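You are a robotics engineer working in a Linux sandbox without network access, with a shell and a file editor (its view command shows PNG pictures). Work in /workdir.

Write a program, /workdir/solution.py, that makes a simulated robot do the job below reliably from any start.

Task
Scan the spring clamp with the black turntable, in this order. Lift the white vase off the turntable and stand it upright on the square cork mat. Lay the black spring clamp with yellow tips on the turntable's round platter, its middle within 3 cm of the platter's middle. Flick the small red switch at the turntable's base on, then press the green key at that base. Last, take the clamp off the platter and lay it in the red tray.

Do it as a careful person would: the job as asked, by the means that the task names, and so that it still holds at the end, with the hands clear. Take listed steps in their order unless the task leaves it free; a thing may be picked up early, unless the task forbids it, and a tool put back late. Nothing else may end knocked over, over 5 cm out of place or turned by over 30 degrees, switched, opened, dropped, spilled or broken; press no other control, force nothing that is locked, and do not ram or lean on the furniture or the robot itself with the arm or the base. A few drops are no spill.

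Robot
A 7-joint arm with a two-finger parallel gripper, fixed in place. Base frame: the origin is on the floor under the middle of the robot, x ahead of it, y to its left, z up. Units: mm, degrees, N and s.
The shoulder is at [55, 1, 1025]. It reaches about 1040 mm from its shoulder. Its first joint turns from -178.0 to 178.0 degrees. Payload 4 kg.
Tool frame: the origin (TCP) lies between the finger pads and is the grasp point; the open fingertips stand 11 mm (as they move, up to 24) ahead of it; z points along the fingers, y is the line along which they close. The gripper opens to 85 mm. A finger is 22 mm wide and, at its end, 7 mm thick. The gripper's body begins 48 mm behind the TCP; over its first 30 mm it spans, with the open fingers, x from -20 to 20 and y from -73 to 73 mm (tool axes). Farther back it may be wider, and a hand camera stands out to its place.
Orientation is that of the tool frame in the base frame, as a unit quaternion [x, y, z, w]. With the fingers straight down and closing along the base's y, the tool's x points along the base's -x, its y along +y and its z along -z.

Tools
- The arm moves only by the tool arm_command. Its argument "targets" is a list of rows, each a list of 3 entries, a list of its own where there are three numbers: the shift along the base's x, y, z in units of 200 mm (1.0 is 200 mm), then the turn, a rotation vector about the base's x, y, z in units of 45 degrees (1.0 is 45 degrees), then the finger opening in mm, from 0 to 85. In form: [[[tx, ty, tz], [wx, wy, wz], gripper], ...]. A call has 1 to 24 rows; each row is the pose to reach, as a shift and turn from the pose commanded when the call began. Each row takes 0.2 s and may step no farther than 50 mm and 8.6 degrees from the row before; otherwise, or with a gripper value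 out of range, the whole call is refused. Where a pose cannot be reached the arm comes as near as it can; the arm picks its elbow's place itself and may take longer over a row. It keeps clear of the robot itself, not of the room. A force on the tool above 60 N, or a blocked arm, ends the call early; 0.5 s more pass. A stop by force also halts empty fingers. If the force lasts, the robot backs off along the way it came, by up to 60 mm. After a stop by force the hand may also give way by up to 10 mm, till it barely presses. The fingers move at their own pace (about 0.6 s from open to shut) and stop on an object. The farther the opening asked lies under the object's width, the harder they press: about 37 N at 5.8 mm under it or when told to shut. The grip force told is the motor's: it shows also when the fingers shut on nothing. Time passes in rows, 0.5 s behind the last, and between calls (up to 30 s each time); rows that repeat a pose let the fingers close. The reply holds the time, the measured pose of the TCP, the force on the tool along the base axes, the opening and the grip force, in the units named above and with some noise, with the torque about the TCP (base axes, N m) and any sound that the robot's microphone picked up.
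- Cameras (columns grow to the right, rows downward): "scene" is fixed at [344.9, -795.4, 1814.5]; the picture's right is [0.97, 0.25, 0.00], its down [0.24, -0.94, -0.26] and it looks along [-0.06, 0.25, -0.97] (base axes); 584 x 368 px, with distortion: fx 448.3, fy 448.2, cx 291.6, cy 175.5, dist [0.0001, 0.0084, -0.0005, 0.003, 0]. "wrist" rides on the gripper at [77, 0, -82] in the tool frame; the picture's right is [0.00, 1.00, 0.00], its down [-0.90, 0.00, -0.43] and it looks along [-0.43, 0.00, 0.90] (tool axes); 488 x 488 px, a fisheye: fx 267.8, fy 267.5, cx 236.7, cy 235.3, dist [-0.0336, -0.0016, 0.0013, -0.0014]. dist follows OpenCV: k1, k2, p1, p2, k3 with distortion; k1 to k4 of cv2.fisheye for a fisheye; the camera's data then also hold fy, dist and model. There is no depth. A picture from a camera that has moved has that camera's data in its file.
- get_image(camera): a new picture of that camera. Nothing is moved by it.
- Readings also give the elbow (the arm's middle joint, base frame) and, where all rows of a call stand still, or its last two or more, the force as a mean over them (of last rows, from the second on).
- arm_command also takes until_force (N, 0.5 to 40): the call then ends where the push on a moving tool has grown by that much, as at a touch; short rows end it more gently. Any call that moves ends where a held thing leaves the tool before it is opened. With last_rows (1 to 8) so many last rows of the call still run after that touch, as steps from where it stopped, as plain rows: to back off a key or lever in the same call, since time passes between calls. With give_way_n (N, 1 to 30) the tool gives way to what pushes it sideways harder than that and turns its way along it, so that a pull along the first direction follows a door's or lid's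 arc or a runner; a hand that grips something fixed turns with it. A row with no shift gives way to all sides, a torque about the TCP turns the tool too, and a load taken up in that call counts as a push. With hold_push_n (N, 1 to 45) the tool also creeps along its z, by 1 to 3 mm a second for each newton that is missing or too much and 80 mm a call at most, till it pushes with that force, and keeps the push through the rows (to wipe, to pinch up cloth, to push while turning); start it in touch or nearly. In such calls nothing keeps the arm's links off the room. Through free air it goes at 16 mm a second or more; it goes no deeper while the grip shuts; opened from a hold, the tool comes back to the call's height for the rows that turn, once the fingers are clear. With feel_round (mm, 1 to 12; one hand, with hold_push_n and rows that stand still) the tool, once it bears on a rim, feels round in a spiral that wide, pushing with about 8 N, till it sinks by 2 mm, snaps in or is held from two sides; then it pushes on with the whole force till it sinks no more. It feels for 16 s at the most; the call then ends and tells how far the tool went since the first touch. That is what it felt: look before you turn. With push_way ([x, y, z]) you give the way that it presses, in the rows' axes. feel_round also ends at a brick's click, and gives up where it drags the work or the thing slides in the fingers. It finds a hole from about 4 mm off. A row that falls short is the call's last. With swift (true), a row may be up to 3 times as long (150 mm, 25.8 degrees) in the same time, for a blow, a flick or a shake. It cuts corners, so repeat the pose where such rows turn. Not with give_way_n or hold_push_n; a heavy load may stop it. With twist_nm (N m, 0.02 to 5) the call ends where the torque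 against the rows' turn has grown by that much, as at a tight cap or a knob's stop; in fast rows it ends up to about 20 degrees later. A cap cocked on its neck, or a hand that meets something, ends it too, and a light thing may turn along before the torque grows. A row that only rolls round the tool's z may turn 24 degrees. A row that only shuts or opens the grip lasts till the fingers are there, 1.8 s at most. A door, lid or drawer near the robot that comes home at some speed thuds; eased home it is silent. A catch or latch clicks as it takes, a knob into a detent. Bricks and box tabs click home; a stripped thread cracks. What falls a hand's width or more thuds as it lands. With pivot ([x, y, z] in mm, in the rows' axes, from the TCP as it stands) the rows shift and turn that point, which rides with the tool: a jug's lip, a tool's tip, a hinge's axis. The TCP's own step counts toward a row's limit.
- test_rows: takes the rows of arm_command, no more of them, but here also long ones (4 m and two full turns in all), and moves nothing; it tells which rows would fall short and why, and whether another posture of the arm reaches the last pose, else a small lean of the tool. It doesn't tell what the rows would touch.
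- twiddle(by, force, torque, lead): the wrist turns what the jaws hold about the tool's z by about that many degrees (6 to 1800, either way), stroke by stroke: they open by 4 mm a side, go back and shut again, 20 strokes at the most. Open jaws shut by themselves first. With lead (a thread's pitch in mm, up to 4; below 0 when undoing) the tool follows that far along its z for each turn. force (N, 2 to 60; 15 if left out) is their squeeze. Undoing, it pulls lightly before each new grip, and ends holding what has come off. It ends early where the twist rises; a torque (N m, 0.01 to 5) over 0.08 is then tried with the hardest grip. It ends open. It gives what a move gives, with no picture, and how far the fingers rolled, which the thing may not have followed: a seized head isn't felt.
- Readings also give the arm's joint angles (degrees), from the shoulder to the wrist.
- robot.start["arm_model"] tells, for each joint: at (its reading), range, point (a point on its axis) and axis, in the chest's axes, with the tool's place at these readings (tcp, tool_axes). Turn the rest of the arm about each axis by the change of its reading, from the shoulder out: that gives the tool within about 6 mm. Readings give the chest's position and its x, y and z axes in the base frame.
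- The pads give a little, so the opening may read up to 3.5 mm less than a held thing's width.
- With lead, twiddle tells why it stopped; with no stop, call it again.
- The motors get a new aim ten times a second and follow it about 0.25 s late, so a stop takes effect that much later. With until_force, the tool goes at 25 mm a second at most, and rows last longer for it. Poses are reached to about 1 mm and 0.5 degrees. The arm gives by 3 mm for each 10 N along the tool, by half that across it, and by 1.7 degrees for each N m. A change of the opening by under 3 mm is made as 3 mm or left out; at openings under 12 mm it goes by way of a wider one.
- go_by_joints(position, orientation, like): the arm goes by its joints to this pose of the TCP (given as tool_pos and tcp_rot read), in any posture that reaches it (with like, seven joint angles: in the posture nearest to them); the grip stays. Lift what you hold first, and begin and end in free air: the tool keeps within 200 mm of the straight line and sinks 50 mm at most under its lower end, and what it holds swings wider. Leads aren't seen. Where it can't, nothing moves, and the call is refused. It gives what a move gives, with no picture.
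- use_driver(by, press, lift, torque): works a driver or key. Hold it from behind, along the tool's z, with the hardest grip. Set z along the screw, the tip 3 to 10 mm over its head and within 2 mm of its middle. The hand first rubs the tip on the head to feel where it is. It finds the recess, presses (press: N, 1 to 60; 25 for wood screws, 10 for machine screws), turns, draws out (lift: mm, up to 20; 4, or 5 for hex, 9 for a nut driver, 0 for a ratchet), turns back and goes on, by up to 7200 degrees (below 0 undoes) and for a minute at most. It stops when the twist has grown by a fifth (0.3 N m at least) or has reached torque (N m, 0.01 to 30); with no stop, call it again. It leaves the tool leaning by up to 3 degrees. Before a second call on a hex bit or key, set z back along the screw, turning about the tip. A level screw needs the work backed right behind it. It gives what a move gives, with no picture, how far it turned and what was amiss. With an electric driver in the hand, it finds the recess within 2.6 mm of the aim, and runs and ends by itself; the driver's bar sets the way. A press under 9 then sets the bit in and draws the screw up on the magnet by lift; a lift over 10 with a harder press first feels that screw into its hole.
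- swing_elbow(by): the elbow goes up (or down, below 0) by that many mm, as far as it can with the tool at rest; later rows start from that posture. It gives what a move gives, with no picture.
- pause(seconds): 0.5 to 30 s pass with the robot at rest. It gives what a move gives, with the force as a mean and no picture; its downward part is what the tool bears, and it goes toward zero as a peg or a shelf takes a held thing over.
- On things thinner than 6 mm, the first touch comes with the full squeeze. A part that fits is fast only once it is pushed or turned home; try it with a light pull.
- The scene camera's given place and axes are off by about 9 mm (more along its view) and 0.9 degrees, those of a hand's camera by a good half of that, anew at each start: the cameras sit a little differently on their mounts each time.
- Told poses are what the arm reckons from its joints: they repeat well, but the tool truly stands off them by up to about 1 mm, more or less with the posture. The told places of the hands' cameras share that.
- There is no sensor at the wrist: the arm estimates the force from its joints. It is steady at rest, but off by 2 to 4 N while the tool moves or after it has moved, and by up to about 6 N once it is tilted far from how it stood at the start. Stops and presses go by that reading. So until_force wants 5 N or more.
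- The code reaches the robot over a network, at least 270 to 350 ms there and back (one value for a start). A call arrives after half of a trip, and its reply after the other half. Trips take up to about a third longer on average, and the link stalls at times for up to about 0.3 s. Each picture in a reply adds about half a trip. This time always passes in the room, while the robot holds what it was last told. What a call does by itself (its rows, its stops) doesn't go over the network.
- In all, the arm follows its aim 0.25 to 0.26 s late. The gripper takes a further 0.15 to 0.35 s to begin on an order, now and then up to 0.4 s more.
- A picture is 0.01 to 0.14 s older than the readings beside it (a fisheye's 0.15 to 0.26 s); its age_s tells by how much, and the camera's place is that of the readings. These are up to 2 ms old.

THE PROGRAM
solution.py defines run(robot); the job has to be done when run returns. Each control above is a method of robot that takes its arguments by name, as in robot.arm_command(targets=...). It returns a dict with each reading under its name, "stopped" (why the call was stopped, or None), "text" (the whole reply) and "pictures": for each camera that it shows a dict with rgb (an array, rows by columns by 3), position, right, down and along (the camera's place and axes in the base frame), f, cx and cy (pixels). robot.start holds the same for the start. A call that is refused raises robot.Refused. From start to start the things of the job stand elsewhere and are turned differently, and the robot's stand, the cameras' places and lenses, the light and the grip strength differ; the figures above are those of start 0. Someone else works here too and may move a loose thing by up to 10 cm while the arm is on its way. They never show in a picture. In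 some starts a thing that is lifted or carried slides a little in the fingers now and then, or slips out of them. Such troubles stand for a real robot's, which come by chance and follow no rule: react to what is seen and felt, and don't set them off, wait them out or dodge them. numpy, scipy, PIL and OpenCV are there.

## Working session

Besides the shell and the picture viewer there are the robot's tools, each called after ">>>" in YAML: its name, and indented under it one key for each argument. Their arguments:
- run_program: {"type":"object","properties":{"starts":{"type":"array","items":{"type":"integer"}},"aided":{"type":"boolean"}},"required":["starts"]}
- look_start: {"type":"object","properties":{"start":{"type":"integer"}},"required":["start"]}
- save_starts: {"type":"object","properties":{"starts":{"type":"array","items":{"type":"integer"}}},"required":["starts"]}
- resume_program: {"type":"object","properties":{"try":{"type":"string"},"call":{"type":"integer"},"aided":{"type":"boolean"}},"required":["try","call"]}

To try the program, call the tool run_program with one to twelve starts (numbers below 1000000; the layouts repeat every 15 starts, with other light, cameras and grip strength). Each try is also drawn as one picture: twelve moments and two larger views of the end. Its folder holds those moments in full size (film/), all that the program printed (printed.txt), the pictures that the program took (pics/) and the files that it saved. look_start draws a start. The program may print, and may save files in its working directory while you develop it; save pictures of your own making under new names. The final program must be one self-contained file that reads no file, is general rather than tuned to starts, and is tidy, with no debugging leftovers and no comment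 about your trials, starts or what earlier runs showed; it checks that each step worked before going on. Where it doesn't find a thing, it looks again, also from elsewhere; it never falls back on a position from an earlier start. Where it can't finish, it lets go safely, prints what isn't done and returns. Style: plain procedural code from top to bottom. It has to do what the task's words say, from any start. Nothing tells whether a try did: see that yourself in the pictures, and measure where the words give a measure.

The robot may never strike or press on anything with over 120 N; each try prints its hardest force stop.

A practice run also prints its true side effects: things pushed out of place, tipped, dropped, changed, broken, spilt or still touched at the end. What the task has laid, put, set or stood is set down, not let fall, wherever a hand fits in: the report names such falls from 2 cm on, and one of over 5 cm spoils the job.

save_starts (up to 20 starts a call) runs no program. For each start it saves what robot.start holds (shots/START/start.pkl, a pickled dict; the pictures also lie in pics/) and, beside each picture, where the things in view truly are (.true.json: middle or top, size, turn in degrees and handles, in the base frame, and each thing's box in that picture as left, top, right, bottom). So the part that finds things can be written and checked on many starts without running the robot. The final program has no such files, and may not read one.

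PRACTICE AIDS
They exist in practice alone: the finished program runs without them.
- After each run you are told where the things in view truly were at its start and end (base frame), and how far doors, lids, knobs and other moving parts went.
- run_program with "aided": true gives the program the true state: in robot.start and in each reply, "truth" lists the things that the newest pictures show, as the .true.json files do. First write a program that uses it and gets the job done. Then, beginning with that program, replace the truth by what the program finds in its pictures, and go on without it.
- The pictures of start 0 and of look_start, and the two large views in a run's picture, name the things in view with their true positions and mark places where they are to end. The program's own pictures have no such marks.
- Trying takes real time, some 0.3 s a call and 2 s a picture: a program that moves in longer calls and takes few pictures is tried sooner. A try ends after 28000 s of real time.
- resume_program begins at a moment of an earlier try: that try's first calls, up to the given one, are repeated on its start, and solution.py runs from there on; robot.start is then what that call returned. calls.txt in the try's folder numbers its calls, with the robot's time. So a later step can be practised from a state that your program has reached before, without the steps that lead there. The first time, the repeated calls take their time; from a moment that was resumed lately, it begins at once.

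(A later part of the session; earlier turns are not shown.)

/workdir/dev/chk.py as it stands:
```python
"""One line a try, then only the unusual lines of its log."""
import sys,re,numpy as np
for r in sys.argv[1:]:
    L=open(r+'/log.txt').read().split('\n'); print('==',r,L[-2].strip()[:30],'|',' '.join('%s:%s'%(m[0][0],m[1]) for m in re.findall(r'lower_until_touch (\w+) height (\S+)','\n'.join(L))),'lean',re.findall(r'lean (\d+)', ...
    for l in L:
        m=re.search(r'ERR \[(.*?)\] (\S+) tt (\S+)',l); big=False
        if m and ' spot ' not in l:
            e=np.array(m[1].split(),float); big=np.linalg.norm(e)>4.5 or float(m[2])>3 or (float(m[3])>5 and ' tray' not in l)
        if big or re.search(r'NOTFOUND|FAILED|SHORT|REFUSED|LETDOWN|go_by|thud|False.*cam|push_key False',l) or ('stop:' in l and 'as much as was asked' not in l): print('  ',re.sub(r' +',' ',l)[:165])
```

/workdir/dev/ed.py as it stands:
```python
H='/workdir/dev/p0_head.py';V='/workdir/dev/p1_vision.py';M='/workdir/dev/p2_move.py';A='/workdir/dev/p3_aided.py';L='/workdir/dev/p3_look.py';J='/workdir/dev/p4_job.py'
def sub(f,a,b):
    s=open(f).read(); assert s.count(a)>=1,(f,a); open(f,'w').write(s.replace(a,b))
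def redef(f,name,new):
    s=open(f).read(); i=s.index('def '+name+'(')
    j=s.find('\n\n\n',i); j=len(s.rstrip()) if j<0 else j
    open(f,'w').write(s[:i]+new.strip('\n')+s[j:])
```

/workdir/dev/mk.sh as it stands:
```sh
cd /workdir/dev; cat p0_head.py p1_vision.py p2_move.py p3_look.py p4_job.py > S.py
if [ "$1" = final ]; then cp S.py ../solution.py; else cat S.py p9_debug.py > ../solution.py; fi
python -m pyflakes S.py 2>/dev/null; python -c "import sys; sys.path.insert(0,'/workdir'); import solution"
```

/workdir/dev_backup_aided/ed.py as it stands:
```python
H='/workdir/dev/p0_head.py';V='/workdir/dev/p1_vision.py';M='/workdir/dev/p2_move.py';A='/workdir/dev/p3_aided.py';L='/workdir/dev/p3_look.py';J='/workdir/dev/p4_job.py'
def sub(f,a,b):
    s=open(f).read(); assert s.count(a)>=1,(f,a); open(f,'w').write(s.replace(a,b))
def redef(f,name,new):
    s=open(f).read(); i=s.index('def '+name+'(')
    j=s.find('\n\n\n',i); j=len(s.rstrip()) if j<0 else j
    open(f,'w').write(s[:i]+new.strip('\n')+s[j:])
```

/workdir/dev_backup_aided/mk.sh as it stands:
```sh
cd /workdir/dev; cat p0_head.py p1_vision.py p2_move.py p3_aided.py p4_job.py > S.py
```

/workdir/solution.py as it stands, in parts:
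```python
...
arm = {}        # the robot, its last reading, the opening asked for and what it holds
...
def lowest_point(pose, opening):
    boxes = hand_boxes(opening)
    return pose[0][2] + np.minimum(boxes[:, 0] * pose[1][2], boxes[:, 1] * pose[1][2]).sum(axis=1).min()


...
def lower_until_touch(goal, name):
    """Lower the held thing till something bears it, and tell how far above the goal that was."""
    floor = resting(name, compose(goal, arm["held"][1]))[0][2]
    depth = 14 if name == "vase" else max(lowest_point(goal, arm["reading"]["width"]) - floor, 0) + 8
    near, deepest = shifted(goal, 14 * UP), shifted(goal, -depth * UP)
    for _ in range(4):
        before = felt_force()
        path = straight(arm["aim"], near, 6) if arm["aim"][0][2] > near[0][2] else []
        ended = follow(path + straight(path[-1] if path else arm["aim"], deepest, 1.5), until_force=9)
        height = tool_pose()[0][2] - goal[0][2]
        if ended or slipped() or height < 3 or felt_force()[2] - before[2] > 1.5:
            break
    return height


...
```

```bash
cd /workdir && python - <<'E'
import sys; sys.path.insert(0,'dev')
from ed import *
sub(J,'''    depth = 14 if name == "vase" else max(lowest_point(goal, arm["reading"]["width"]) - floor, 0) + 8
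''','''    headroom = max(lowest_point(goal, arm["reading"]["width"]) - floor, 0)
    depth = max(headroom - 4, 14) if name == "vase" else headroom + 8
''')
E
sh dev/mk.sh && md5sum solution.py && cp -r dev dev_backup_046
```

```text
4172f2b9d0118157b3f8a6a524355945  solution.py
```

>>> run_program:
  starts: [22,31,32,33,34,35,36,38,39,40,41,42]
  aided: true

```text
start 22: the program ran to its end; ended at 234 s after 111 calls; force stops 0; side effects: none; picture: runs/046_start22/film.png
truly, at the start (base frame, mm): plaster vase model middle [574.0, 476.0, 837.0], turned -128.0 degrees; cork box liner middle [445.0, 84.0, 725.0], turned 110.0 degrees; spring clamp middle [463.0, 220.0, 732.0], turned 0.0 degrees; scanner platter top [520.0, 470.0, 787.0], turned -90.0 degrees; scanner turntable power switch middle [387.0, 558.0, 742.0], turned to -0.0 degrees (shut 0.0, open 50.0); scanner turntable scan key middle [394.0, 385.0, 748.0], slid to -0.0 (shut 0.0, open 4.0); reject tray middle [706.0, 210.0, 737.0], turned 24.0 degrees; scanner turntable platter middle [520.0, 470.0, 782.0], turned to 0.0 degrees (shut 0.0, open 360.0); scanner turntable middle [520.0, 470.0, 747.0], turned -90.0 degrees
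truly, at the end (base frame, mm): plaster vase model middle [443.0, 67.0, 780.0], turned -170.0 degrees; cork box liner middle [445.0, 84.0, 725.0], turned 110.0 degrees; spring clamp middle [698.0, 232.0, 736.0], turned 24.0 degrees; scanner platter top [520.0, 470.0, 787.0], turned -90.0 degrees; scanner turntable power switch middle [387.0, 558.0, 753.0], turned to 50.0 degrees (shut 0.0, open 50.0); scanner turntable scan key middle [394.0, 385.0, 748.0], slid to -0.0 (shut 0.0, open 4.0); reject tray middle [706.0, 210.0, 737.0], turned 24.0 degrees
truly, parts that move: scanner turntable power switch turns from 0 (shut) to 50 (open) degrees: -0 at the start, -0 to 50 on the way, 50 at the end; scanner turntable scan key slides from 0 (shut) to 4 (open) mm: -0 at the start, -0 to 4 on the way, -0 at the end; scanner turntable platter turns from 0 (shut) to 360 (open) degrees: 0 at the start, 0 to 0.2 on the way, 0.1 at the end; laser welder emergency stop slides from 0 (shut) to 8 (open) mm: 0 at the start, 0 to 0 on the way, 0 at the end
Done: the vase stands on the mat, the clamp was scanned and lies in the tray.

start 31: the program ran to its end; ended at 249 s after 115 calls; force stops 0; side effects: none; picture: runs/046_start31/film.png
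truly, at the start (base frame, mm): plaster vase model middle [499.0, 545.0, 837.0], turned 35.0 degrees; cork box liner middle [467.0, 270.0, 725.0], turned 9.0 degrees; spring clamp middle [407.0, 400.0, 732.0], turned 0.0 degrees; scanner platter top [520.0, 570.0, 787.0], turned -90.0 degrees; scanner turntable power switch middle [387.0, 658.0, 742.0], turned to -0.0 degrees (shut 0.0, open 50.0); scanner turntable scan key middle [394.0, 485.0, 748.0], slid to -0.0 (shut 0.0, open 4.0); reject tray middle [674.0, 285.0, 737.0], turned 160.0 degrees; scanner turntable platter middle [520.0, 570.0, 782.0], turned to 0.0 degrees (shut 0.0, open 360.0)
truly, at the end (base frame, mm): plaster vase model middle [475.0, 257.0, 780.0], turned 33.0 degrees; cork box liner middle [467.0, 270.0, 725.0], turned 9.0 degrees; spring clamp middle [677.0, 308.0, 736.0], turned -19.0 degrees; scanner platter top [520.0, 570.0, 787.0], turned -90.0 degrees; scanner turntable power switch middle [387.0, 658.0, 753.0], turned to 50.0 degrees (shut 0.0, open 50.0); scanner turntable scan key middle [394.0, 485.0, 748.0], slid to -0.0 (shut 0.0, open 4.0); reject tray middle [674.0, 285.0, 737.0], turned 160.0 degrees; scanner turntable platter middle [520.0, 570.0, 782.0], turned to -0.1 degrees (shut 0.0, open 360.0)
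truly, parts that move: scanner turntable power switch turns from 0 (shut) to 50 (open) degrees: -0 at the start, -0 to 50 on the way, 50 at the end; scanner turntable scan key slides from 0 (shut) to 4 (open) mm: -0 at the start, -0 to 4 on the way, -0 at the end; scanner turntable platter turns from 0 (shut) to 360 (open) degrees: 0 at the start, -0.1 to 0 on the way, -0.1 at the end; laser welder emergency stop slides from 0 (shut) to 8 (open) mm: 0 at the start, 0 to 0 on the way, 0 at the end
Done: the vase stands on the mat, the clamp was scanned and lies in the tray.

start 32: the program ran to its end; ended at 232 s after 108 calls; force stops 0; side effects: none; picture: runs/046_start32/film.png
truly, at the start (base frame, mm): plaster vase model middle [815.0, 44.0, 837.0], turned -82.0 degrees; cork box liner middle [448.0, -206.0, 725.0], turned -70.0 degrees; spring clamp middle [647.0, -91.0, 732.0], turned -45.0 degrees; scanner platter top [771.0, 36.0, 787.0], turned -135.0 degrees; scanner turntable power switch middle [739.0, 192.0, 742.0], turned to -0.0 degrees (shut 0.0, open 50.0); scanner turntable scan key middle [622.0, 64.0, 748.0], slid to -0.0 (shut 0.0, open 4.0); reject tray middle [684.0, -299.0, 737.0], turned 126.0 degrees
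truly, at the end (base frame, mm): plaster vase model middle [449.0, -204.0, 780.0], turned -146.0 degrees; cork box liner middle [448.0, -206.0, 725.0], turned -70.0 degrees; spring clamp middle [700.0, -286.0, 736.0], turned -53.0 degrees; scanner platter top [771.0, 35.0, 787.0], turned -136.0 degrees; scanner turntable power switch middle [739.0, 192.0, 753.0], turned to 50.0 degrees (shut 0.0, open 50.0); scanner turntable scan key middle [622.0, 64.0, 748.0], slid to -0.0 (shut 0.0, open 4.0); reject tray middle [684.0, -299.0, 737.0], turned 126.0 degrees
truly, parts that move: scanner turntable power switch turns from 0 (shut) to 50 (open) degrees: -0 at the start, -0 to 50 on the way, 50 at the end; scanner turntable scan key slides from 0 (shut) to 4 (open) mm: -0 at the start, -0 to 4 on the way, -0 at the end; scanner turntable platter turns from 0 (shut) to 360 (open) degrees: 0 at the start, -0.7 to 0 on the way, -0.7 at the end; laser welder emergency stop slides from 0 (shut) to 8 (open) mm: 0 at the start, 0 to 0 on the way, 0 at the end
Done: the vase stands on the mat, the clamp was scanned and lies in the tray.

start 33: the program ran to its end; ended at 235 s after 108 calls; force stops 0; side effects: none; picture: runs/046_start33/film.png
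truly, at the start (base frame, mm): plaster vase model middle [611.0, -593.0, 837.0], turned -157.0 degrees; cork box liner middle [193.0, -538.0, 725.0], turned -57.0 degrees; spring clamp middle [374.0, -582.0, 732.0], turned -90.0 degrees; scanner platter top [620.0, -620.0, 787.0], turned 180.0 degrees; scanner turntable power switch middle [708.0, -488.0, 742.0], turned to -0.0 degrees (shut 0.0, open 50.0); scanner turntable scan key middle [535.0, -494.0, 748.0], slid to -0.0 (shut 0.0, open 4.0); reject tray middle [327.0, -800.0, 737.0], turned 21.0 degrees
truly, at the end (base frame, mm): plaster vase model middle [195.0, -539.0, 780.0], turned 151.0 degrees; cork box liner middle [193.0, -538.0, 725.0], turned -57.0 degrees; spring clamp middle [351.0, -837.0, 736.0], turned -139.0 degrees; scanner platter top [620.0, -620.0, 787.0], turned -179.0 degrees; scanner turntable power switch middle [708.0, -488.0, 753.0], turned to 50.0 degrees (shut 0.0, open 50.0); scanner turntable scan key middle [535.0, -494.0, 748.0], slid to -0.0 (shut 0.0, open 4.0); reject tray middle [328.0, -795.0, 737.0], turned 22.0 degrees
truly, parts that move: scanner turntable power switch turns from 0 (shut) to 50 (open) degrees: -0 at the start, -0 to 50 on the way, 50 at the end; scanner turntable scan key slides from 0 (shut) to 4 (open) mm: -0 at the start, -0 to 4 on the way, -0 at the end; scanner turntable platter turns from 0 (shut) to 360 (open) degrees: 0 at the start, -0.9 to 0.7 on the way, 0.7 at the end; laser welder emergency stop slides from 0 (shut) to 8 (open) mm: 0 at the start, 0 to 0 on the way, 0 at the end
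Done: the vase stands on the mat, the clamp was scanned and lies in the tray.

start 34: the program ran to its end; ended at 241 s after 112 calls; force stops 0; side effects: none; picture: runs/046_start34/film.png
truly, at the start (base frame, mm): plaster vase model middle [599.0, 504.0, 837.0], turned 22.0 degrees; cork box liner middle [505.0, 165.0, 725.0], turned -144.0 degrees; spring clamp middle [588.0, 343.0, 732.0], turned 0.0 degrees; scanner platter top [570.0, 520.0, 787.0], turned -90.0 degrees; scanner turntable power switch middle [437.0, 608.0, 742.0], turned to -0.0 degrees (shut 0.0, open 50.0); scanner turntable scan key middle [444.0, 435.0, 748.0], slid to -0.0 (shut 0.0, open 4.0); reject tray middle [758.0, 160.0, 737.0], turned -145.0 degrees; scanner turntable platter middle [570.0, 520.0, 782.0], turned to 0.0 degrees (shut 0.0, open 360.0); scanner turntable middle [570.0, 520.0, 747.0], turned -90.0 degrees
truly, at the end (base frame, mm): plaster vase model middle [502.0, 164.0, 780.0], turned 24.0 degrees; cork box liner middle [505.0, 165.0, 725.0], turned -144.0 degrees; spring clamp middle [748.0, 177.0, 736.0], turned 35.0 degrees; scanner platter top [571.0, 521.0, 787.0], turned -91.0 degrees; scanner turntable power switch middle [439.0, 609.0, 753.0], turned to 50.0 degrees (shut 0.0, open 50.0); scanner turntable scan key middle [444.0, 436.0, 748.0], slid to -0.0 (shut 0.0, open 4.0); reject tray middle [758.0, 160.0, 737.0], turned -145.0 degrees
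truly, parts that move: scanner turntable power switch turns from 0 (shut) to 50 (open) degrees: -0 at the start, -0 to 50 on the way, 50 at the end; scanner turntable scan key slides from 0 (shut) to 4 (open) mm: -0 at the start, -0 to 4 on the way, -0 at the end; scanner turntable platter turns from 0 (shut) to 360 (open) degrees: 0 at the start, -0.5 to 0.1 on the way, -0.5 at the end; laser welder emergency stop slides from 0 (shut) to 8 (open) mm: 0 at the start, 0 to 0 on the way, 0 at the end
Done: the vase stands on the mat, the clamp was scanned and lies in the tray.

start 35: the program ran to its end; ended at 263 s after 120 calls; force stops 0; side effects: none; picture: runs/046_start35/film.png
truly, at the start (base frame, mm): plaster vase model middle [630.0, 597.0, 837.0], turned 176.0 degrees; cork box liner middle [777.0, 129.0, 725.0], turned -36.0 degrees; spring clamp middle [688.0, 352.0, 732.0], turned 0.0 degrees; scanner platter top [670.0, 570.0, 787.0], turned -90.0 degrees; scanner turntable power switch middle [537.0, 658.0, 742.0], turned to -0.0 degrees (shut 0.0, open 50.0); scanner turntable scan key middle [544.0, 485.0, 748.0], slid to -0.0 (shut 0.0, open 4.0); reject tray middle [850.0, 350.0, 737.0], turned -90.0 degrees
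truly, at the end (base frame, mm): plaster vase model middle [778.0, 129.0, 780.0], turned 149.0 degrees; cork box liner middle [777.0, 129.0, 725.0], turned -36.0 degrees; spring clamp middle [845.0, 365.0, 736.0], turned 70.0 degrees; scanner platter top [670.0, 570.0, 787.0], turned -89.0 degrees; scanner turntable power switch middle [537.0, 658.0, 753.0], turned to 50.0 degrees (shut 0.0, open 50.0); scanner turntable scan key middle [544.0, 485.0, 748.0], slid to -0.0 (shut 0.0, open 4.0); reject tray middle [848.0, 349.0, 737.0], turned -90.0 degrees
truly, parts that move: scanner turntable power switch turns from 0 (shut) to 50 (open) degrees: -0 at the start, -0 to 50 on the way, 50 at the end; scanner turntable scan key slides from 0 (shut) to 4 (open) mm: -0 at the start, -0 to 4 on the way, -0 at the end; scanner turntable platter turns from 0 (shut) to 360 (open) degrees: 0 at the start, -0.3 to 1.2 on the way, 1.2 at the end; laser welder emergency stop slides from 0 (shut) to 8 (open) mm: 0 at the start, 0 to 0 on the way, 0 at the end
Done: the vase stands on the mat, the clamp was scanned and lies in the tray.

start 36: the program ran to its end; ended at 231 s after 108 calls; force stops 0; side effects: none; picture: runs/046_start36/film.png
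truly, at the start (base frame, mm): plaster vase model middle [805.0, -141.0, 837.0], turned 150.0 degrees; cork box liner middle [533.0, -516.0, 725.0], turned 39.0 degrees; spring clamp middle [595.0, -179.0, 732.0], turned -45.0 degrees; scanner platter top [771.0, -106.0, 787.0], turned -135.0 degrees; scanner turntable power switch middle [739.0, 50.0, 742.0], turned to -0.0 degrees (shut 0.0, open 50.0); scanner turntable scan key middle [622.0, -77.0, 748.0], slid to -0.0 (shut 0.0, open 4.0); reject tray middle [705.0, -416.0, 737.0], turned 21.0 degrees
truly, at the end (base frame, mm): plaster vase model middle [534.0, -516.0, 780.0], turned 100.0 degrees; cork box liner middle [533.0, -516.0, 725.0], turned 39.0 degrees; spring clamp middle [702.0, -403.0, 736.0], turned 17.0 degrees; scanner platter top [771.0, -106.0, 787.0], turned -135.0 degrees; scanner turntable power switch middle [740.0, 50.0, 753.0], turned to 50.0 degrees (shut 0.0, open 50.0); scanner turntable scan key middle [622.0, -76.0, 748.0], slid to -0.0 (shut 0.0, open 4.0); reject tray middle [705.0, -416.0, 737.0], turned 21.0 degrees
truly, parts that move: scanner turntable power switch turns from 0 (shut) to 50 (open) degrees: -0 at the start, -0 to 50 on the way, 50 at the end; scanner turntable scan key slides from 0 (shut) to 4 (open) mm: -0 at the start, -0 to 4 on the way, -0 at the end; scanner turntable platter turns from 0 (shut) to 360 (open) degrees: 0 at the start, -0.1 to 0.5 on the way, 0.4 at the end; laser welder emergency stop slides from 0 (shut) to 8 (open) mm: 0 at the start, 0 to 0 on the way, 0 at the end
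Done: the vase stands on the mat, the clamp was scanned and lies in the tray.

start 38: the program ran to its end; ended at 245 s after 117 calls; force stops 0; side effects: none; picture: runs/046_start38/film.png
truly, at the start (base frame, mm): plaster vase model middle [558.0, 577.0, 837.0], turned -32.0 degrees; cork box liner middle [634.0, 165.0, 725.0], turned 46.0 degrees; spring clamp middle [439.0, 339.0, 732.0], turned 0.0 degrees; scanner platter top [520.0, 570.0, 787.0], turned -90.0 degrees; scanner turntable power switch middle [387.0, 658.0, 742.0], turned to -0.0 degrees (shut 0.0, open 50.0); scanner turntable scan key middle [394.0, 485.0, 748.0], slid to -0.0 (shut 0.0, open 4.0); reject tray middle [700.0, 350.0, 737.0], turned -90.0 degrees
truly, at the end (base frame, mm): plaster vase model middle [635.0, 166.0, 780.0], turned -42.0 degrees; cork box liner middle [634.0, 165.0, 725.0], turned 46.0 degrees; spring clamp middle [685.0, 354.0, 736.0], turned 86.0 degrees; scanner platter top [521.0, 570.0, 787.0], turned -90.0 degrees; scanner turntable power switch middle [388.0, 659.0, 753.0], turned to 50.0 degrees (shut 0.0, open 50.0); scanner turntable scan key middle [394.0, 486.0, 748.0], slid to -0.0 (shut 0.0, open 4.0); reject tray middle [700.0, 350.0, 737.0], turned -90.0 degrees
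truly, parts that move: scanner turntable power switch turns from 0 (shut) to 50 (open) degrees: -0 at the start, -0 to 50 on the way, 50 at the end; scanner turntable scan key slides from 0 (shut) to 4 (open) mm: -0 at the start, -0 to 4 on the way, -0 at the end; scanner turntable platter turns from 0 (shut) to 360 (open) degrees: 0 at the start, -0.1 to 0 on the way, -0.1 at the end; laser welder emergency stop slides from 0 (shut) to 8 (open) mm: 0 at the start, 0 to 0 on the way, 0 at the end
Done: the vase stands on the mat, the clamp was scanned and lies in the tray.

start 39: the program ran to its end; ended at 312 s after 138 calls; force stops 0; side effects: box liner was pushed out of place; picture: runs/046_start39/film.png
truly, at the start (base frame, mm): plaster vase model middle [822.0, 101.0, 837.0], turned 133.0 degrees; cork box liner middle [419.0, -175.0, 725.0], turned 7.0 degrees; spring clamp middle [543.0, -91.0, 732.0], turned -45.0 degrees; scanner platter top [771.0, 106.0, 787.0], turned -135.0 degrees; scanner turntable power switch middle [739.0, 262.0, 742.0], turned to -0.0 degrees (shut 0.0, open 50.0); scanner turntable scan key middle [622.0, 135.0, 748.0], slid to -0.0 (shut 0.0, open 4.0); reject tray middle [607.0, -298.0, 737.0], turned -146.0 degrees; scanner turntable platter middle [771.0, 106.0, 782.0], turned to 0.0 degrees (shut 0.0, open 360.0); scanner turntable middle [771.0, 106.0, 747.0], turned -135.0 degrees
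truly, at the end (base frame, mm): plaster vase model middle [341.0, -188.0, 780.0], turned -122.0 degrees; cork box liner middle [354.0, -180.0, 725.0], turned 26.0 degrees; spring clamp middle [623.0, -316.0, 736.0], turned -146.0 degrees; scanner platter top [771.0, 106.0, 787.0], turned -160.0 degrees; scanner turntable power switch middle [739.0, 262.0, 753.0], turned to 50.0 degrees (shut 0.0, open 50.0); scanner turntable scan key middle [622.0, 135.0, 748.0], slid to -0.0 (shut 0.0, open 4.0); reject tray middle [607.0, -298.0, 737.0], turned -146.0 degrees
truly, parts that move: scanner turntable power switch turns from 0 (shut) to 50 (open) degrees: -0 at the start, -0 to 50 on the way, 50 at the end; scanner turntable scan key slides from 0 (shut) to 4 (open) mm: -0 at the start, -0 to 4 on the way, -0 at the end; scanner turntable platter turns from 0 (shut) to 360 (open) degrees: 0 at the start, -25.1 to 0.8 on the way, -25.1 at the end; laser welder emergency stop slides from 0 (shut) to 8 (open) mm: 0 at the start, 0 to 0 on the way, 0 at the end
Done: the vase stands on the mat, the clamp was scanned and lies in the tray.

start 40: the program ran to its end; ended at 213 s after 103 calls; force stops 0; side effects: none; picture: runs/046_start40/film.png
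truly, at the start (base frame, mm): plaster vase model middle [744.0, -131.0, 837.0], turned 51.0 degrees; cork box liner middle [368.0, -388.0, 725.0], turned -19.0 degrees; spring clamp middle [485.0, -244.0, 732.0], turned -45.0 degrees; scanner platter top [700.0, -106.0, 787.0], turned -135.0 degrees; scanner turntable power switch middle [668.0, 50.0, 742.0], turned to -0.0 degrees (shut 0.0, open 50.0); scanner turntable scan key middle [551.0, -77.0, 748.0], slid to -0.0 (shut 0.0, open 4.0); reject tray middle [541.0, -503.0, 737.0], turned -136.0 degrees; scanner turntable platter middle [700.0, -106.0, 782.0], turned to 0.0 degrees (shut 0.0, open 360.0)
truly, at the end (base frame, mm): plaster vase model middle [367.0, -389.0, 780.0], turned -4.0 degrees; cork box liner middle [368.0, -388.0, 725.0], turned -19.0 degrees; spring clamp middle [525.0, -483.0, 736.0], turned 45.0 degrees; scanner platter top [700.0, -106.0, 787.0], turned -137.0 degrees; scanner turntable power switch middle [669.0, 50.0, 753.0], turned to 50.0 degrees (shut 0.0, open 50.0); scanner turntable scan key middle [551.0, -77.0, 748.0], slid to -0.0 (shut 0.0, open 4.0); reject tray middle [541.0, -503.0, 737.0], turned -136.0 degrees
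truly, parts that move: scanner turntable power switch turns from 0 (shut) to 50 (open) degrees: -0 at the start, -0 to 50 on the way, 50 at the end; scanner turntable scan key slides from 0 (shut) to 4 (open) mm: -0 at the start, -0 to 4 on the way, -0 at the end; scanner turntable platter turns from 0 (shut) to 360 (open) degrees: 0 at the start, -2.4 to 0 on the way, -2.4 at the end; laser welder emergency stop slides from 0 (shut) to 8 (open) mm: 0 at the start, 0 to 0 on the way, 0 at the end
Done: the vase stands on the mat, the clamp was scanned and lies in the tray.

start 41: the program ran to its end; ended at 210 s after 104 calls; force stops 0; side effects: none; picture: runs/046_start41/film.png
truly, at the start (base frame, mm): plaster vase model middle [890.0, -70.0, 837.0], turned -37.0 degrees; cork box liner middle [544.0, -459.0, 725.0], turned 141.0 degrees; spring clamp middle [591.0, -246.0, 732.0], turned -45.0 degrees; scanner platter top [841.0, -106.0, 787.0], turned -135.0 degrees; scanner turntable power switch middle [810.0, 50.0, 742.0], turned to -0.0 degrees (shut 0.0, open 50.0); scanner turntable scan key middle [692.0, -77.0, 748.0], slid to -0.0 (shut 0.0, open 4.0); reject tray middle [771.0, -437.0, 737.0], turned -142.0 degrees
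truly, at the end (base frame, mm): plaster vase model middle [544.0, -458.0, 780.0], turned -47.0 degrees; cork box liner middle [544.0, -459.0, 725.0], turned 141.0 degrees; spring clamp middle [775.0, -428.0, 736.0], turned 17.0 degrees; scanner platter top [841.0, -106.0, 787.0], turned -136.0 degrees; scanner turntable power switch middle [810.0, 50.0, 753.0], turned to 50.0 degrees (shut 0.0, open 50.0); scanner turntable scan key middle [692.0, -77.0, 748.0], slid to -0.0 (shut 0.0, open 4.0); reject tray middle [768.0, -437.0, 737.0], turned -142.0 degrees
truly, parts that move: scanner turntable power switch turns from 0 (shut) to 50 (open) degrees: -0 at the start, -0 to 50 on the way, 50 at the end; scanner turntable scan key slides from 0 (shut) to 4 (open) mm: -0 at the start, -0 to 4 on the way, -0 at the end; scanner turntable platter turns from 0 (shut) to 360 (open) degrees: 0 at the start, -0.7 to 0.6 on the way, -0.7 at the end; laser welder emergency stop slides from 0 (shut) to 8 (open) mm: 0 at the start, 0 to 0 on the way, 0 at the end
Done: the vase stands on the mat, the clamp was scanned and lies in the tray.

start 42: the program ran to its end; ended at 224 s after 106 calls; force stops 0; side effects: none; picture: runs/046_start42/film.png
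truly, at the start (base frame, mm): plaster vase model middle [828.0, 2.0, 837.0], turned -132.0 degrees; cork box liner middle [523.0, -258.0, 725.0], turned -22.0 degrees; spring clamp middle [626.0, -192.0, 732.0], turned -45.0 degrees; scanner platter top [771.0, -35.0, 787.0], turned -135.0 degrees; scanner turntable power switch middle [739.0, 121.0, 742.0], turned to -0.0 degrees (shut 0.0, open 50.0); scanner turntable scan key middle [622.0, -6.0, 748.0], slid to -0.0 (shut 0.0, open 4.0); reject tray middle [743.0, -318.0, 737.0], turned -135.0 degrees
truly, at the end (base frame, mm): plaster vase model middle [508.0, -265.0, 780.0], turned 168.0 degrees; cork box liner middle [523.0, -258.0, 725.0], turned -22.0 degrees; spring clamp middle [731.0, -309.0, 736.0], turned 41.0 degrees; scanner platter top [771.0, -35.0, 787.0], turned -135.0 degrees; scanner turntable power switch middle [739.0, 121.0, 753.0], turned to 50.0 degrees (shut 0.0, open 50.0); scanner turntable scan key middle [622.0, -6.0, 748.0], slid to -0.0 (shut 0.0, open 4.0); reject tray middle [743.0, -319.0, 737.0], turned -135.0 degrees
truly, parts that move: scanner turntable power switch turns from 0 (shut) to 50 (open) degrees: -0 at the start, -0 to 50 on the way, 50 at the end; scanner turntable scan key slides from 0 (shut) to 4 (open) mm: -0 at the start, -0 to 4 on the way, -0 at the end; scanner turntable platter turns from 0 (shut) to 360 (open) degrees: 0 at the start, -0.4 to 0 on the way, -0.4 at the end; laser welder emergency stop slides from 0 (shut) to 8 (open) mm: 0 at the start, 0 to 0 on the way, 0 at the end
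Done: the vase stands on the mat, the clamp was scanned and lies in the tray.
```

```bash
cd /workdir && python dev/chk.py runs/046_*; echo; cat runs/046_start39/log.txt | cut -c1-200 | sed -n 25,120p
```

```text
== runs/046_start22 233.3  END cpu 18 | v:0.0 c:0.3 c:0.9 lean ['0'] cal ['[-1.   1.  -0.7] 0.1'] room ['180'] elbow 1202
    47.8 pick vase FAILED w 85.2 f 0.1
    76.3 update mat NOTFOUND q[0. 0.] [444.9 83.5 719.3] yaw 20 tilt 0 ERR [-0.1 -0.5 -0.7] 0.2 tt 0
== runs/046_start31 249.3  END cpu 19 | v:2.7 c:0.5 c:1.5 lean ['0'] cal ['[-0.7  0.3  0.4] 0.3'] room ['13'] elbow 1061
    30.2 POSTURE go_by_joints [25. 23. 1. 84. -1. 48. 1.]
    73.1 update mat NOTFOUND q[0. 0.] [466.5 270.1 720.4] yaw 9 tilt 0 ERR [-0.5 0.1 0.4] 0.2 tt 0
    162.0 POSTURE go_by_joints [ 89. 43. 1. 64. 52. 77. -102.]
    236.7 update clamp NOTFOUND q[1. 0.21] [669.4 287.8 723.4] yaw -18 tilt 0 ERR [-0.6 0.5 -0.6] 0.8 tt 2
    242.7 POSTURE go_by_joints [ 25. 3. -6. 108. 0. 48. 0.]
== runs/046_start32 231.8  END cpu 16 | v:4.1 c:0.0 c:1.8 lean ['0'] cal ['[-0.2  0.1 -1.7] 0.0'] room ['18'] elbow 1136
    35.2 POSTURE go_by_joints [-25. 25. 2. 82. -1. 48. 1.]
    80.9 update mat NOTFOUND q[0. 0.] [ 447.5 -205.8 718.3] yaw 20 tilt 0 ERR [-0.5 0.2 -1.7] 0.4 tt 0
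== runs/046_start33 235.0  END cpu 18 | v:0.1 c:0.1 c:-13.7 lean ['20'] cal [] room ['35'] elbow 1066
    58.7 update mat NOTFOUND q[0.02 1. ] [ 193.7 -538. 719.4] yaw 33 tilt 0 ERR [ 0.7 -0. -0.6] 0.0 tt 0
    148.9 POSTURE go_by_joints [-16. 46. 1. 59. 52. 67. -91.]
    211.6 update_grip False [ 328.4 -819.5 802.7] yaw -140 tilt 20 ERR [-0.6 -7.2 -7.3] 0.1 tt 25 q[0.27 0.5 ] w 58.8
== runs/046_start34 240.5  END cpu 17 | v:4.2 c:2.8 c:1.8 lean ['0'] cal ['[ 0.6 -0.4  0.4] 0.4'] room ['18'] elbow 1166
    34.1 POSTURE go_by_joints [12. 29. 0. 75. -1. 51. 1.]
    79.4 update mat NOTFOUND q[0.01 0. ] [505.7 164.3 720.4] yaw 36 tilt 0 ERR [ 0.7 -0.7 0.4] 0.4 tt 0
    121.5 update_grip False [573.2 517.5 811.2] yaw 50 tilt 0 ERR [2.3 2.2 3.2] 1.0 tt 3 q[0.28 0.47] w 58.8
    220.1 update_grip True [757.6 157.1 778.7] yaw 35 tilt 0 ERR [4.8 1.7 1.7] 1.1 tt 3 q[0.38 0.08] w 58.3
== runs/046_start35 263.0  END cpu 23 | v:0.0 c:0.0 c:-9.3 lean ['8'] cal ['[-0.3 -0.1  0.4] 0.3'] room ['58'] elbow 1062
    61.6 update mat NOTFOUND q[0.01 1. ] [776.8 128.2 720.4] yaw 54 tilt 0 ERR [-0.2 -0.8 0.4] 0.2 tt 0
    88.5 pick clamp FAILED w 78.4 f 0.1
    166.8 POSTURE go_by_joints [ 75. 46. 1. 58. 52. 68. -91.]
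    231.4 POSTURE go_by_joints [ 9. 51. -2. 48. -48. 57. 82.]
    240.6 update_grip False [865.6 358.1 791.1] yaw 71 tilt 8 ERR [ 1. -0.8 3.1] 0.4 tt 9 q[0.21 0.77] w 59.2
    259.7 update tray NOTFOUND q[1. 0.38] [847.9 347.1 720.4] yaw 90 tilt 0 ERR [-0.1 -1.9 0.4] 0.3 tt 0
== runs/046_start36 230.9  END cpu 18 | v:-0.3 c:-0.1 c:-2.0 lean ['2'] cal ['[-0.1  0.4 -0.4] 0.4'] room ['123'] elbow 1156
    49.8 pick vase FAILED w 85.2 f 0.0
    77.3 update mat NOTFOUND q[0. 0.] [ 533.3 -516.3 719.6] yaw 39 tilt 0 ERR [ 0.3 -0.3 -0.4] 0.2 tt 0
== runs/046_start38 245.3  END cpu 18 | v:-0.2 c:0.1 c:-1.9 lean ['2'] cal ['[-0.4  0.3  0.9] 0.2'] room ['72'] elbow 1063
    62.7 update mat NOTFOUND q[0. 0.] [633.8 164.9 720.9] yaw 46 tilt 0 ERR [-0.2 -0.1 0.9] 0.2 tt 0
    90.0 pick clamp FAILED w 78.3 f 0.0
    167.3 POSTURE go_by_joints [ 89. 44. 0. 63. 52. 79. -102.]
== runs/046_start39 311.4  END cpu 23 | v:12.9 v:5.0 c:0.2 c:-2.2 lean ['0'] cal ['[0.4 1.1 0.1] 0.2'] room ['32'] elbow 1063
    73.0 update mat NOTFOUND q[0.22 0.06] [ 420.1 -174.4 720.1] yaw 6 tilt 0 ERR [66.1 6.6 0.1] 19.7 tt 0
    79.3 update clamp NOTFOUND q[1. 0.] [ 527.2 -106.9 720.1] yaw -45 tilt 0 ERR [ 59.8 -20.1 0.1] 92.5 tt 2
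    96.3 update vase ok q[1. 0.65] [ 373.5 -195.5 760.7] yaw -159 tilt 102 ERR [ 0. -0.6 -6.9] 0.0 tt 113
    99.0 update vase ok q[1. 0.8] [ 373.1 -193.6 770.7] yaw -159 tilt 102 ERR [-0.2 0.8 3.1] 0.0 tt 113
    99.0 locate vase [ 373.1 -193.6 770.7] yaw -159 tilt 102 ERR [-0.2 0.8 3.1] 0.0 tt 113
    106.3 update vase ok q[1. 0.64] [ 367.5 -191.2 770.7] yaw -166 tilt 102 ERR [-4. -2.7 3.1] 0.0 tt 113
    108.6 pick vase FAILED w 85.2 f 0.0
    111.5 update vase ok q[1. 0.8] [ 371. -191.1 770.7] yaw -164 tilt 102 ERR [-0.9 -0.9 3.1] 0.0 tt 113
    111.5 locate vase [ 371. -191.1 770.7] yaw -164 tilt 102 ERR [-0.9 -0.9 3.1] 0.0 tt 113
    118.3 update vase ok q[0.93 0.65] [ 373.6 -191.5 770.7] yaw -163 tilt 102 ERR [1.2 0. 3.1] 0.0 tt 113
    122.1 update vase ok q[1. 0.81] [ 374.2 -188.9 770.7] yaw -166 tilt 102 ERR [ 2.6 -0.2 3.1] 0.0 tt 113
    228.1 POSTURE go_by_joints [ 47. 45. 2. 60. 50. 81. -103.]
    291.3 update_grip False [ 607.7 -298.8 777.8] yaw -147 tilt 0 ERR [-3.1 -1.9 -4.2] 0.7 tt 2 q[0.86 0.47] w 58.5
== runs/046_start40 213.3  END cpu 19 | v:0.4 c:-0.2 c:0.7 lean ['0'] cal ['[-1.4 -0.5 -3.4] 0.7'] room ['50'] elbow 1145
    60.7 update mat NOTFOUND q[0. 0.] [ 366.4 -387.7 716.6] yaw 72 tilt 0 ERR [-1.6 0.3 -3.4] 1.1 tt 0
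    72.7 update tray ok q[0.88 0.73] [ 538.6 -499. 716.6] yaw 45 tilt 0 ERR [-2.4 4. -3.4] 1.1 tt 0
    80.1 update clamp ok q[1. 0.85] [ 466.3 -258.7 716.6] yaw -45 tilt 0 ERR [-3.3 0.8 -3.4] 0.5 tt 2
    83.6 update clamp ok q[0.99 0.83] [ 466.5 -258.8 716.6] yaw -44 tilt 0 ERR [-3. 0.6 -3.4] 0.6 tt 2
    87.1 update clamp ok q[0.54 0.76] [ 466.4 -258.4 716.6] yaw -45 tilt 0 ERR [-3.2 1. -3.4] 0.5 tt 2
    96.8 update_grip False [ 697.1 -110.6 807.2] yaw -10 tilt 0 ERR [-3.5 0.9 -3.8] 1.0 tt 1 q[0.38 0.56] w 59.1
    182.5 update clamp ok q[0.58 0.74] [ 697.8 -112.3 783.6] yaw -10 tilt 0 ERR [-3. -0.9 -3.4] 0.7 tt 2
    207.4 update clamp ok q[1. 0.9] [ 539.5 -498. 719.6] yaw 45 tilt 0 ERR [-0.9 0.4 -4.4] 0.4 tt 2
    207.4 locate clamp [ 539.5 -498. 719.6] yaw 45 tilt 0 ERR [-0.9 0.4 -4.4] 0.4 tt 2
    210.2 update tray ok q[0.92 0.78] [ 538.7 -499. 716.6] yaw 45 tilt 0 ERR [-2.3 4. -3.4] 1.1 tt 0
    210.2 update clamp NOTFOUND q[1. 0.28] [ 539.5 -498. 719.6] yaw 45 tilt 0 ERR [-0.9 0.4 -4.4] 0.4 tt 2
== runs/046_start41 209.6  END cpu 19 | v:0.0 c:0.0 c:-14.4 lean ['12'] cal ['[0.1 0.9 0. ] 0.3'] room ['83'] elbow 1095
    62.1 update mat NOTFOUND q[0. 0.] [ 543.8 -458.6 720. ] yaw 50 tilt 0 ERR [-0.2 0.4 0. ] 0.8 tt 0
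    187.7 update_grip False [ 784.5 -448. 794.4] yaw 18 tilt 12 ERR [ 0.7 -0.7 2.4] 2.6 tt 13 q[0.25 0.55] w 58.9
    206.7 update tray NOTFOUND q[1. 0.57] [ 767.8 -436.2 720. ] yaw 38 tilt 0 ERR [-0.2 0.8 0. ] 0.2 tt 0
== runs/046_start42 224.0  END cpu 20 | v:2.3 c:0.9 c:1.3 lean ['2'] cal ['[ 0.   0.5 -0.7] 0.1'] room ['8'] elbow 1139
    33.8 POSTURE go_by_joints [-26. 34. 1. 67. -1. 54. 0.]
    78.4 update mat NOTFOUND q[0.02 1. ] [ 523. -258.2 719.3] yaw 68 tilt 0 ERR [-0. -0.2 -0.7] 0.5 tt 0
    205.3 update_grip False [ 748.6 -322. 780.9] yaw 40 tilt 2 ERR [3.3 2.5 2.9] 1.1 tt 6 q[0.29 0.39] w 58.8

  37.1   travel ok [420. -81. 860.] [ 52  38  64 124 -18  33 -64] elbow z 1351
  37.1   pic 8 wrist
  37.1   update mat ok q[1.   0.98] [ 420.1 -174.4  720.1] yaw 6 tilt 0 ERR [1.1 0.6 0.1] 0.7 tt 0
  37.1  locate mat [ 420.1 -174.4  720.1] yaw 6 tilt 0 ERR [1.1 0.6 0.1] 0.7 tt 0
  41.6   travel ok [751. 108. 967.] [ 18  40  17  70 -16  47  11] elbow z 1345
  41.6   pic 9 wrist
  41.6   update vase ok q[1. 1.] [822.3 100.8 787.1] yaw 5 tilt 0 ERR [ 0.3 -0.2  0.1] 0.0 tt 0
  41.6  locate vase [822.3 100.8 787.1] yaw 5 tilt 0 ERR [ 0.3 -0.2  0.1] 0.0 tt 0
  41.6   plan_grasp vase [818. 102. 822.] open 85.0 tilt 45 twist -30 room 254
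  46.9   travel ok [759. 126. 886.] [ 49  54  48  87 -16  17 -36] elbow z 1266
  46.9   pic 10 wrist
  46.9   update vase ok q[1.   0.98] [821.5 101.2 787.1] yaw 5 tilt 0 ERR [-0.5  0.2  0.1] 0.0 tt 0
  50.4   pic 11 wrist
  50.4   update vase ok q[1.   0.99] [821.8 101.  787.1] yaw 5 tilt 0 ERR [-0.2  0.   0.1] 0.0 tt 0
  58.0  pick vase ok w 67.5 f 27.9
  68.4  travel ok [ 410. -177.  792.] [ 49  66  64 126 -33  19 -63] elbow z 1192
  71.7  catch_vase SLIDE True w 64.8 f 25.6 [ 409. -176.  804.]
  73.0  travel ok [ 409. -177.  801.] [ 49  65  65 127 -32  19 -62] elbow z 1200
  73.0  pic 12 wrist
  73.0  update mat NOTFOUND q[0.22 0.06] [ 420.1 -174.4  720.1] yaw 6 tilt 0 ERR [66.1  6.6  0.1] 19.7 tt 0
  79.3   travel ok [ 291. -261.  797.] [-120   66  -59  117   17   36   95] elbow z 1201
  79.3   pic 13 wrist
  79.3   update mat ok q[0.73 0.87] [ 354.9 -181.   720.1] yaw 26 tilt 0 ERR [0.9 0.  0.1] 0.0 tt 0
  79.3   update clamp NOTFOUND q[1. 0.] [ 527.2 -106.9  720.1] yaw -45 tilt 0 ERR [ 59.8 -20.1   0.1] 92.5 tt 2
  79.3  locate mat [ 354.9 -181.   720.1] yaw 26 tilt 0 ERR [0.9 0.  0.1] 0.0 tt 0
  83.5  travel ok [ 351. -184.  804.] [-108   64  -59  124   16   26   89] elbow z 1213
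  83.5  pic 14 wrist
  83.5  update mat ok q[0.14 1.  ] [ 353.9 -181.3  720.1] yaw 26 tilt 0 ERR [-0.1 -0.3  0.1] 0.3 tt 0
  83.5   stop: stopped in row 7: the force on the tool changed by as much as was asked; the commanded pos [0.1, -0.8, -0.6] [351.2, -183.6, 792.8] 64.8
  86.2  lower_until_touch vase height 12.9 lean 0 force [ 0.1 -0.8 -0.6]
  96.3   travel ok [ 357. -105.  910.] [  28   15   27  127   28   44 -114] elbow z 1431
  96.3   pic 15 wrist
  96.3   update vase ok q[1.   0.65] [ 373.5 -195.5  760.7] yaw -159 tilt 102 ERR [ 0.  -0.6 -6.9] 0.0 tt 113
  99.0   travel ok [413. -71. 855.] [  41   36   28  122   37   41 -134] elbow z 1365
  99.0   pic 16 wrist
  99.0   update vase ok q[1.  0.8] [ 373.1 -193.6  770.7] yaw -159 tilt 102 ERR [-0.2  0.8  3.1] 0.0 tt 113
  99.0   update tray ok q[1.   0.98] [ 607.3 -298.8  720.1] yaw 33 tilt 0 ERR [ 0.3 -0.8  0.1] 0.8 tt 0
  99.0  locate vase [ 373.1 -193.6  770.7] yaw -159 tilt 102 ERR [-0.2  0.8  3.1] 0.0 tt 113
  99.0   plan_grasp vase [ 425. -174.  768.] open 85.0 tilt 27 twist 46 room 32
 106.3   travel ok [ 463. -159.  848.] [-20  47 -14  83  23  78  18] elbow z 1315
 106.3   pic 17 wrist
 106.3   update vase ok q[1.   0.64] [ 367.5 -191.2  770.7] yaw -166 tilt 102 ERR [-4.  -2.7  3.1] 0.0 tt 113
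 108.6  pick vase FAILED w 85.2 f 0.0
 111.5   travel ok [ 370. -156.  901.] [-36   9 -10 131   5  24  -5] elbow z 1440
 111.5   pic 18 wrist
 111.5   update vase ok q[1.  0.8] [ 371.  -191.1  770.7] yaw -164 tilt 102 ERR [-0.9 -0.9  3.1] 0.0 tt 113
 111.5   update clamp ok q[1.   0.81] [472.7 -81.1 720.1] yaw -138 tilt 0 ERR [1.3 1.7 0.1] 0.0 tt 2
 111.5  locate vase [ 371.  -191.1  770.7] yaw -164 tilt 102 ERR [-0.9 -0.9  3.1] 0.0 tt 113
 111.5   plan_grasp vase [ 427. -177.  766.] open 85.0 tilt 49 twist 45 room 19
 118.3   travel ok [ 494. -178.  824.] [-19  74 -12  40  21 116  30] elbow z 1145
 118.3   pic 19 wrist
 118.3   update vase ok q[0.93 0.65] [ 373.6 -191.5  770.7] yaw -163 tilt 102 ERR [1.2 0.  3.1] 0.0 tt 113
 122.1   pic 20 wrist
 122.1   update vase ok q[1.   0.81] [ 374.2 -188.9  770.7] yaw -166 tilt 102 ERR [ 2.6 -0.2  3.1] 0.0 tt 113
 129.9  pick vase ok w 62.7 f 27.9
 134.4  travel ok [ 349. -187.  812.] [-113   70  -58  122    6   30  105] elbow z 1175
 134.4  pic 21 wrist
 134.4  update mat ok q[0.19 1.  ] [ 353.8 -181.5  720.1] yaw 26 tilt 0 ERR [-0.2 -0.5  0.1] 0.0 tt 0
 134.4   stop: stopped in row 11: the force on the tool changed by as much as was asked; the commanded po [-2.0, -1.1, -1.3] [346.9, -186.5, 792.9] 62.7
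 138.2  lower_until_touch vase height 5.0 lean 0 force [-2.  -1.1 -1.3]
 148.8   travel ok [ 356. -106.  911.] [  31   15   32  128   27   44 -113] elbow z 1431
 148.8   pic 22 wrist
 148.8   update vase ok q[1.   0.99] [ 342.  -187.   730.1] yaw 16 tilt 0 ERR [1.  1.  0.1] 0.0 tt 0
 148.8  locate vase [ 342.  -187.   730.1] yaw 16 tilt 0 ERR [1.  1.  0.1] 0.0 tt 0
 152.8   travel ok [421. -71. 874.] [-14  15  -4 131   4  19  -4] elbow z 1431
 152.8   pic 23 wrist
 152.8   update clamp ok q[1.   0.88] [471.3 -82.4 720.1] yaw -138 tilt 0 ERR [-0.1  0.4  0.1] 0.1 tt 2
 152.8  locate clamp [471.3 -82.4 720.1] yaw -138 tilt 0 ERR [-0.1  0.4  0.1] 0.1 tt 2
 152.8   plan_grasp clamp [460. -93. 745.] open 78 tilt 25 twist 55 room 40
 158.4   travel ok [ 431. -118.  826.] [-70  40 -47 124  12  20  64] elbow z 1351
 158.4   pic 24 wrist
 158.4   update clamp ok q[1.   0.91] [470.9 -82.8 720.1] yaw -138 tilt 0 ERR [-0.5 -0.   0.1] 0.1 tt 2
 161.9   pic 25 wrist
 161.9   update clamp ok q[1.   0.83] [470.3 -83.2 720.1] yaw -138 tilt 0 ERR [-1.1 -0.4  0.1] 0.1 tt 2
 165.4   pic 26 wrist
 165.4   update clamp ok q[0.76 0.79] [469.8 -83.2 720.1] yaw -138 tilt 0 ERR [-1.6 -0.4  0.1] 0.1 tt 2
 171.0  pick clamp ok w 59.1 f 28.4
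 175.9  travel ok [763.  94. 836.] [-16  66 -42  50  16  61  64] elbow z 1197
 175.9  pic 27 wrist
 175.9  update_grip False [767.7 108.7 810.7] yaw -110 tilt 0 ERR [-0.8 -0.8 -0.3] 0.1 tt 1 q[0.75 0.82] w 59.1
 175.9  update turntable ok q[0.55 0.76] [771.  106.6 720.1] yaw -45 tilt 0 ERR [-0.   0.6  0.1] 0.3 tt 0
 175.9   stop: stopped in row 18: the force on the tool changed by as much as was asked; the commanded po [-0.3, -0.4, 0.0] [763.3, 94.3, 812.8] 59.1
 181.2  lower_until_touch clamp height 0.2 lean 0 force [-0.3 -0.4  0. ]
 188.8   travel ok [693.  97. 930.] [  1  36 -13  86  13  35 -10] elbow z 1368
 188.8   pic 28 wrist
 188.8   update clamp ok q[1.   0.93] [769.7 110.6 787.1] yaw -109 tilt 0 ERR [1.4 0.5 0.1] 0.5 tt 2
 188.8  locate clamp [769.7 110.6 787.1] yaw -109 tilt 0 ERR [1.4 0.5 0.1] 0.5 tt 2
 194.8  travel ok [640. 268. 820.] [ 68  68  45  72  12  50 -99] elbow z 1181
 194.8  pic 29 wrist
 194.8  update turntable ok q[0.83 0.7 ] [770.8 106.4 720.1] yaw -45 tilt 0 ERR [-0.2  0.4  0.1] 0.4 tt 0
 194.8  update clamp ok q[1.   0.88] [768.5 110.4 787.1] yaw -109 tilt 0 ERR [0.1 0.3 0.1] 0.2 tt 2
 194.8  switch_is_on False
 199.4  travel ok [704. 292. 798.] [ 59  67  29  72  45  40 -24] elbow z 1184
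 199.4   POSTURE swing_elbow [ 74.  84.  72.  73. -29.  36.  25.]
 203.2  brace True [ 74  84  72  73 -29  36  25] elbow z 1063 off [ 0.1 -0.1 -0.4]
 208.8  move [752.  258.9 766.9] [-0.5  1.6 -0.5]
```

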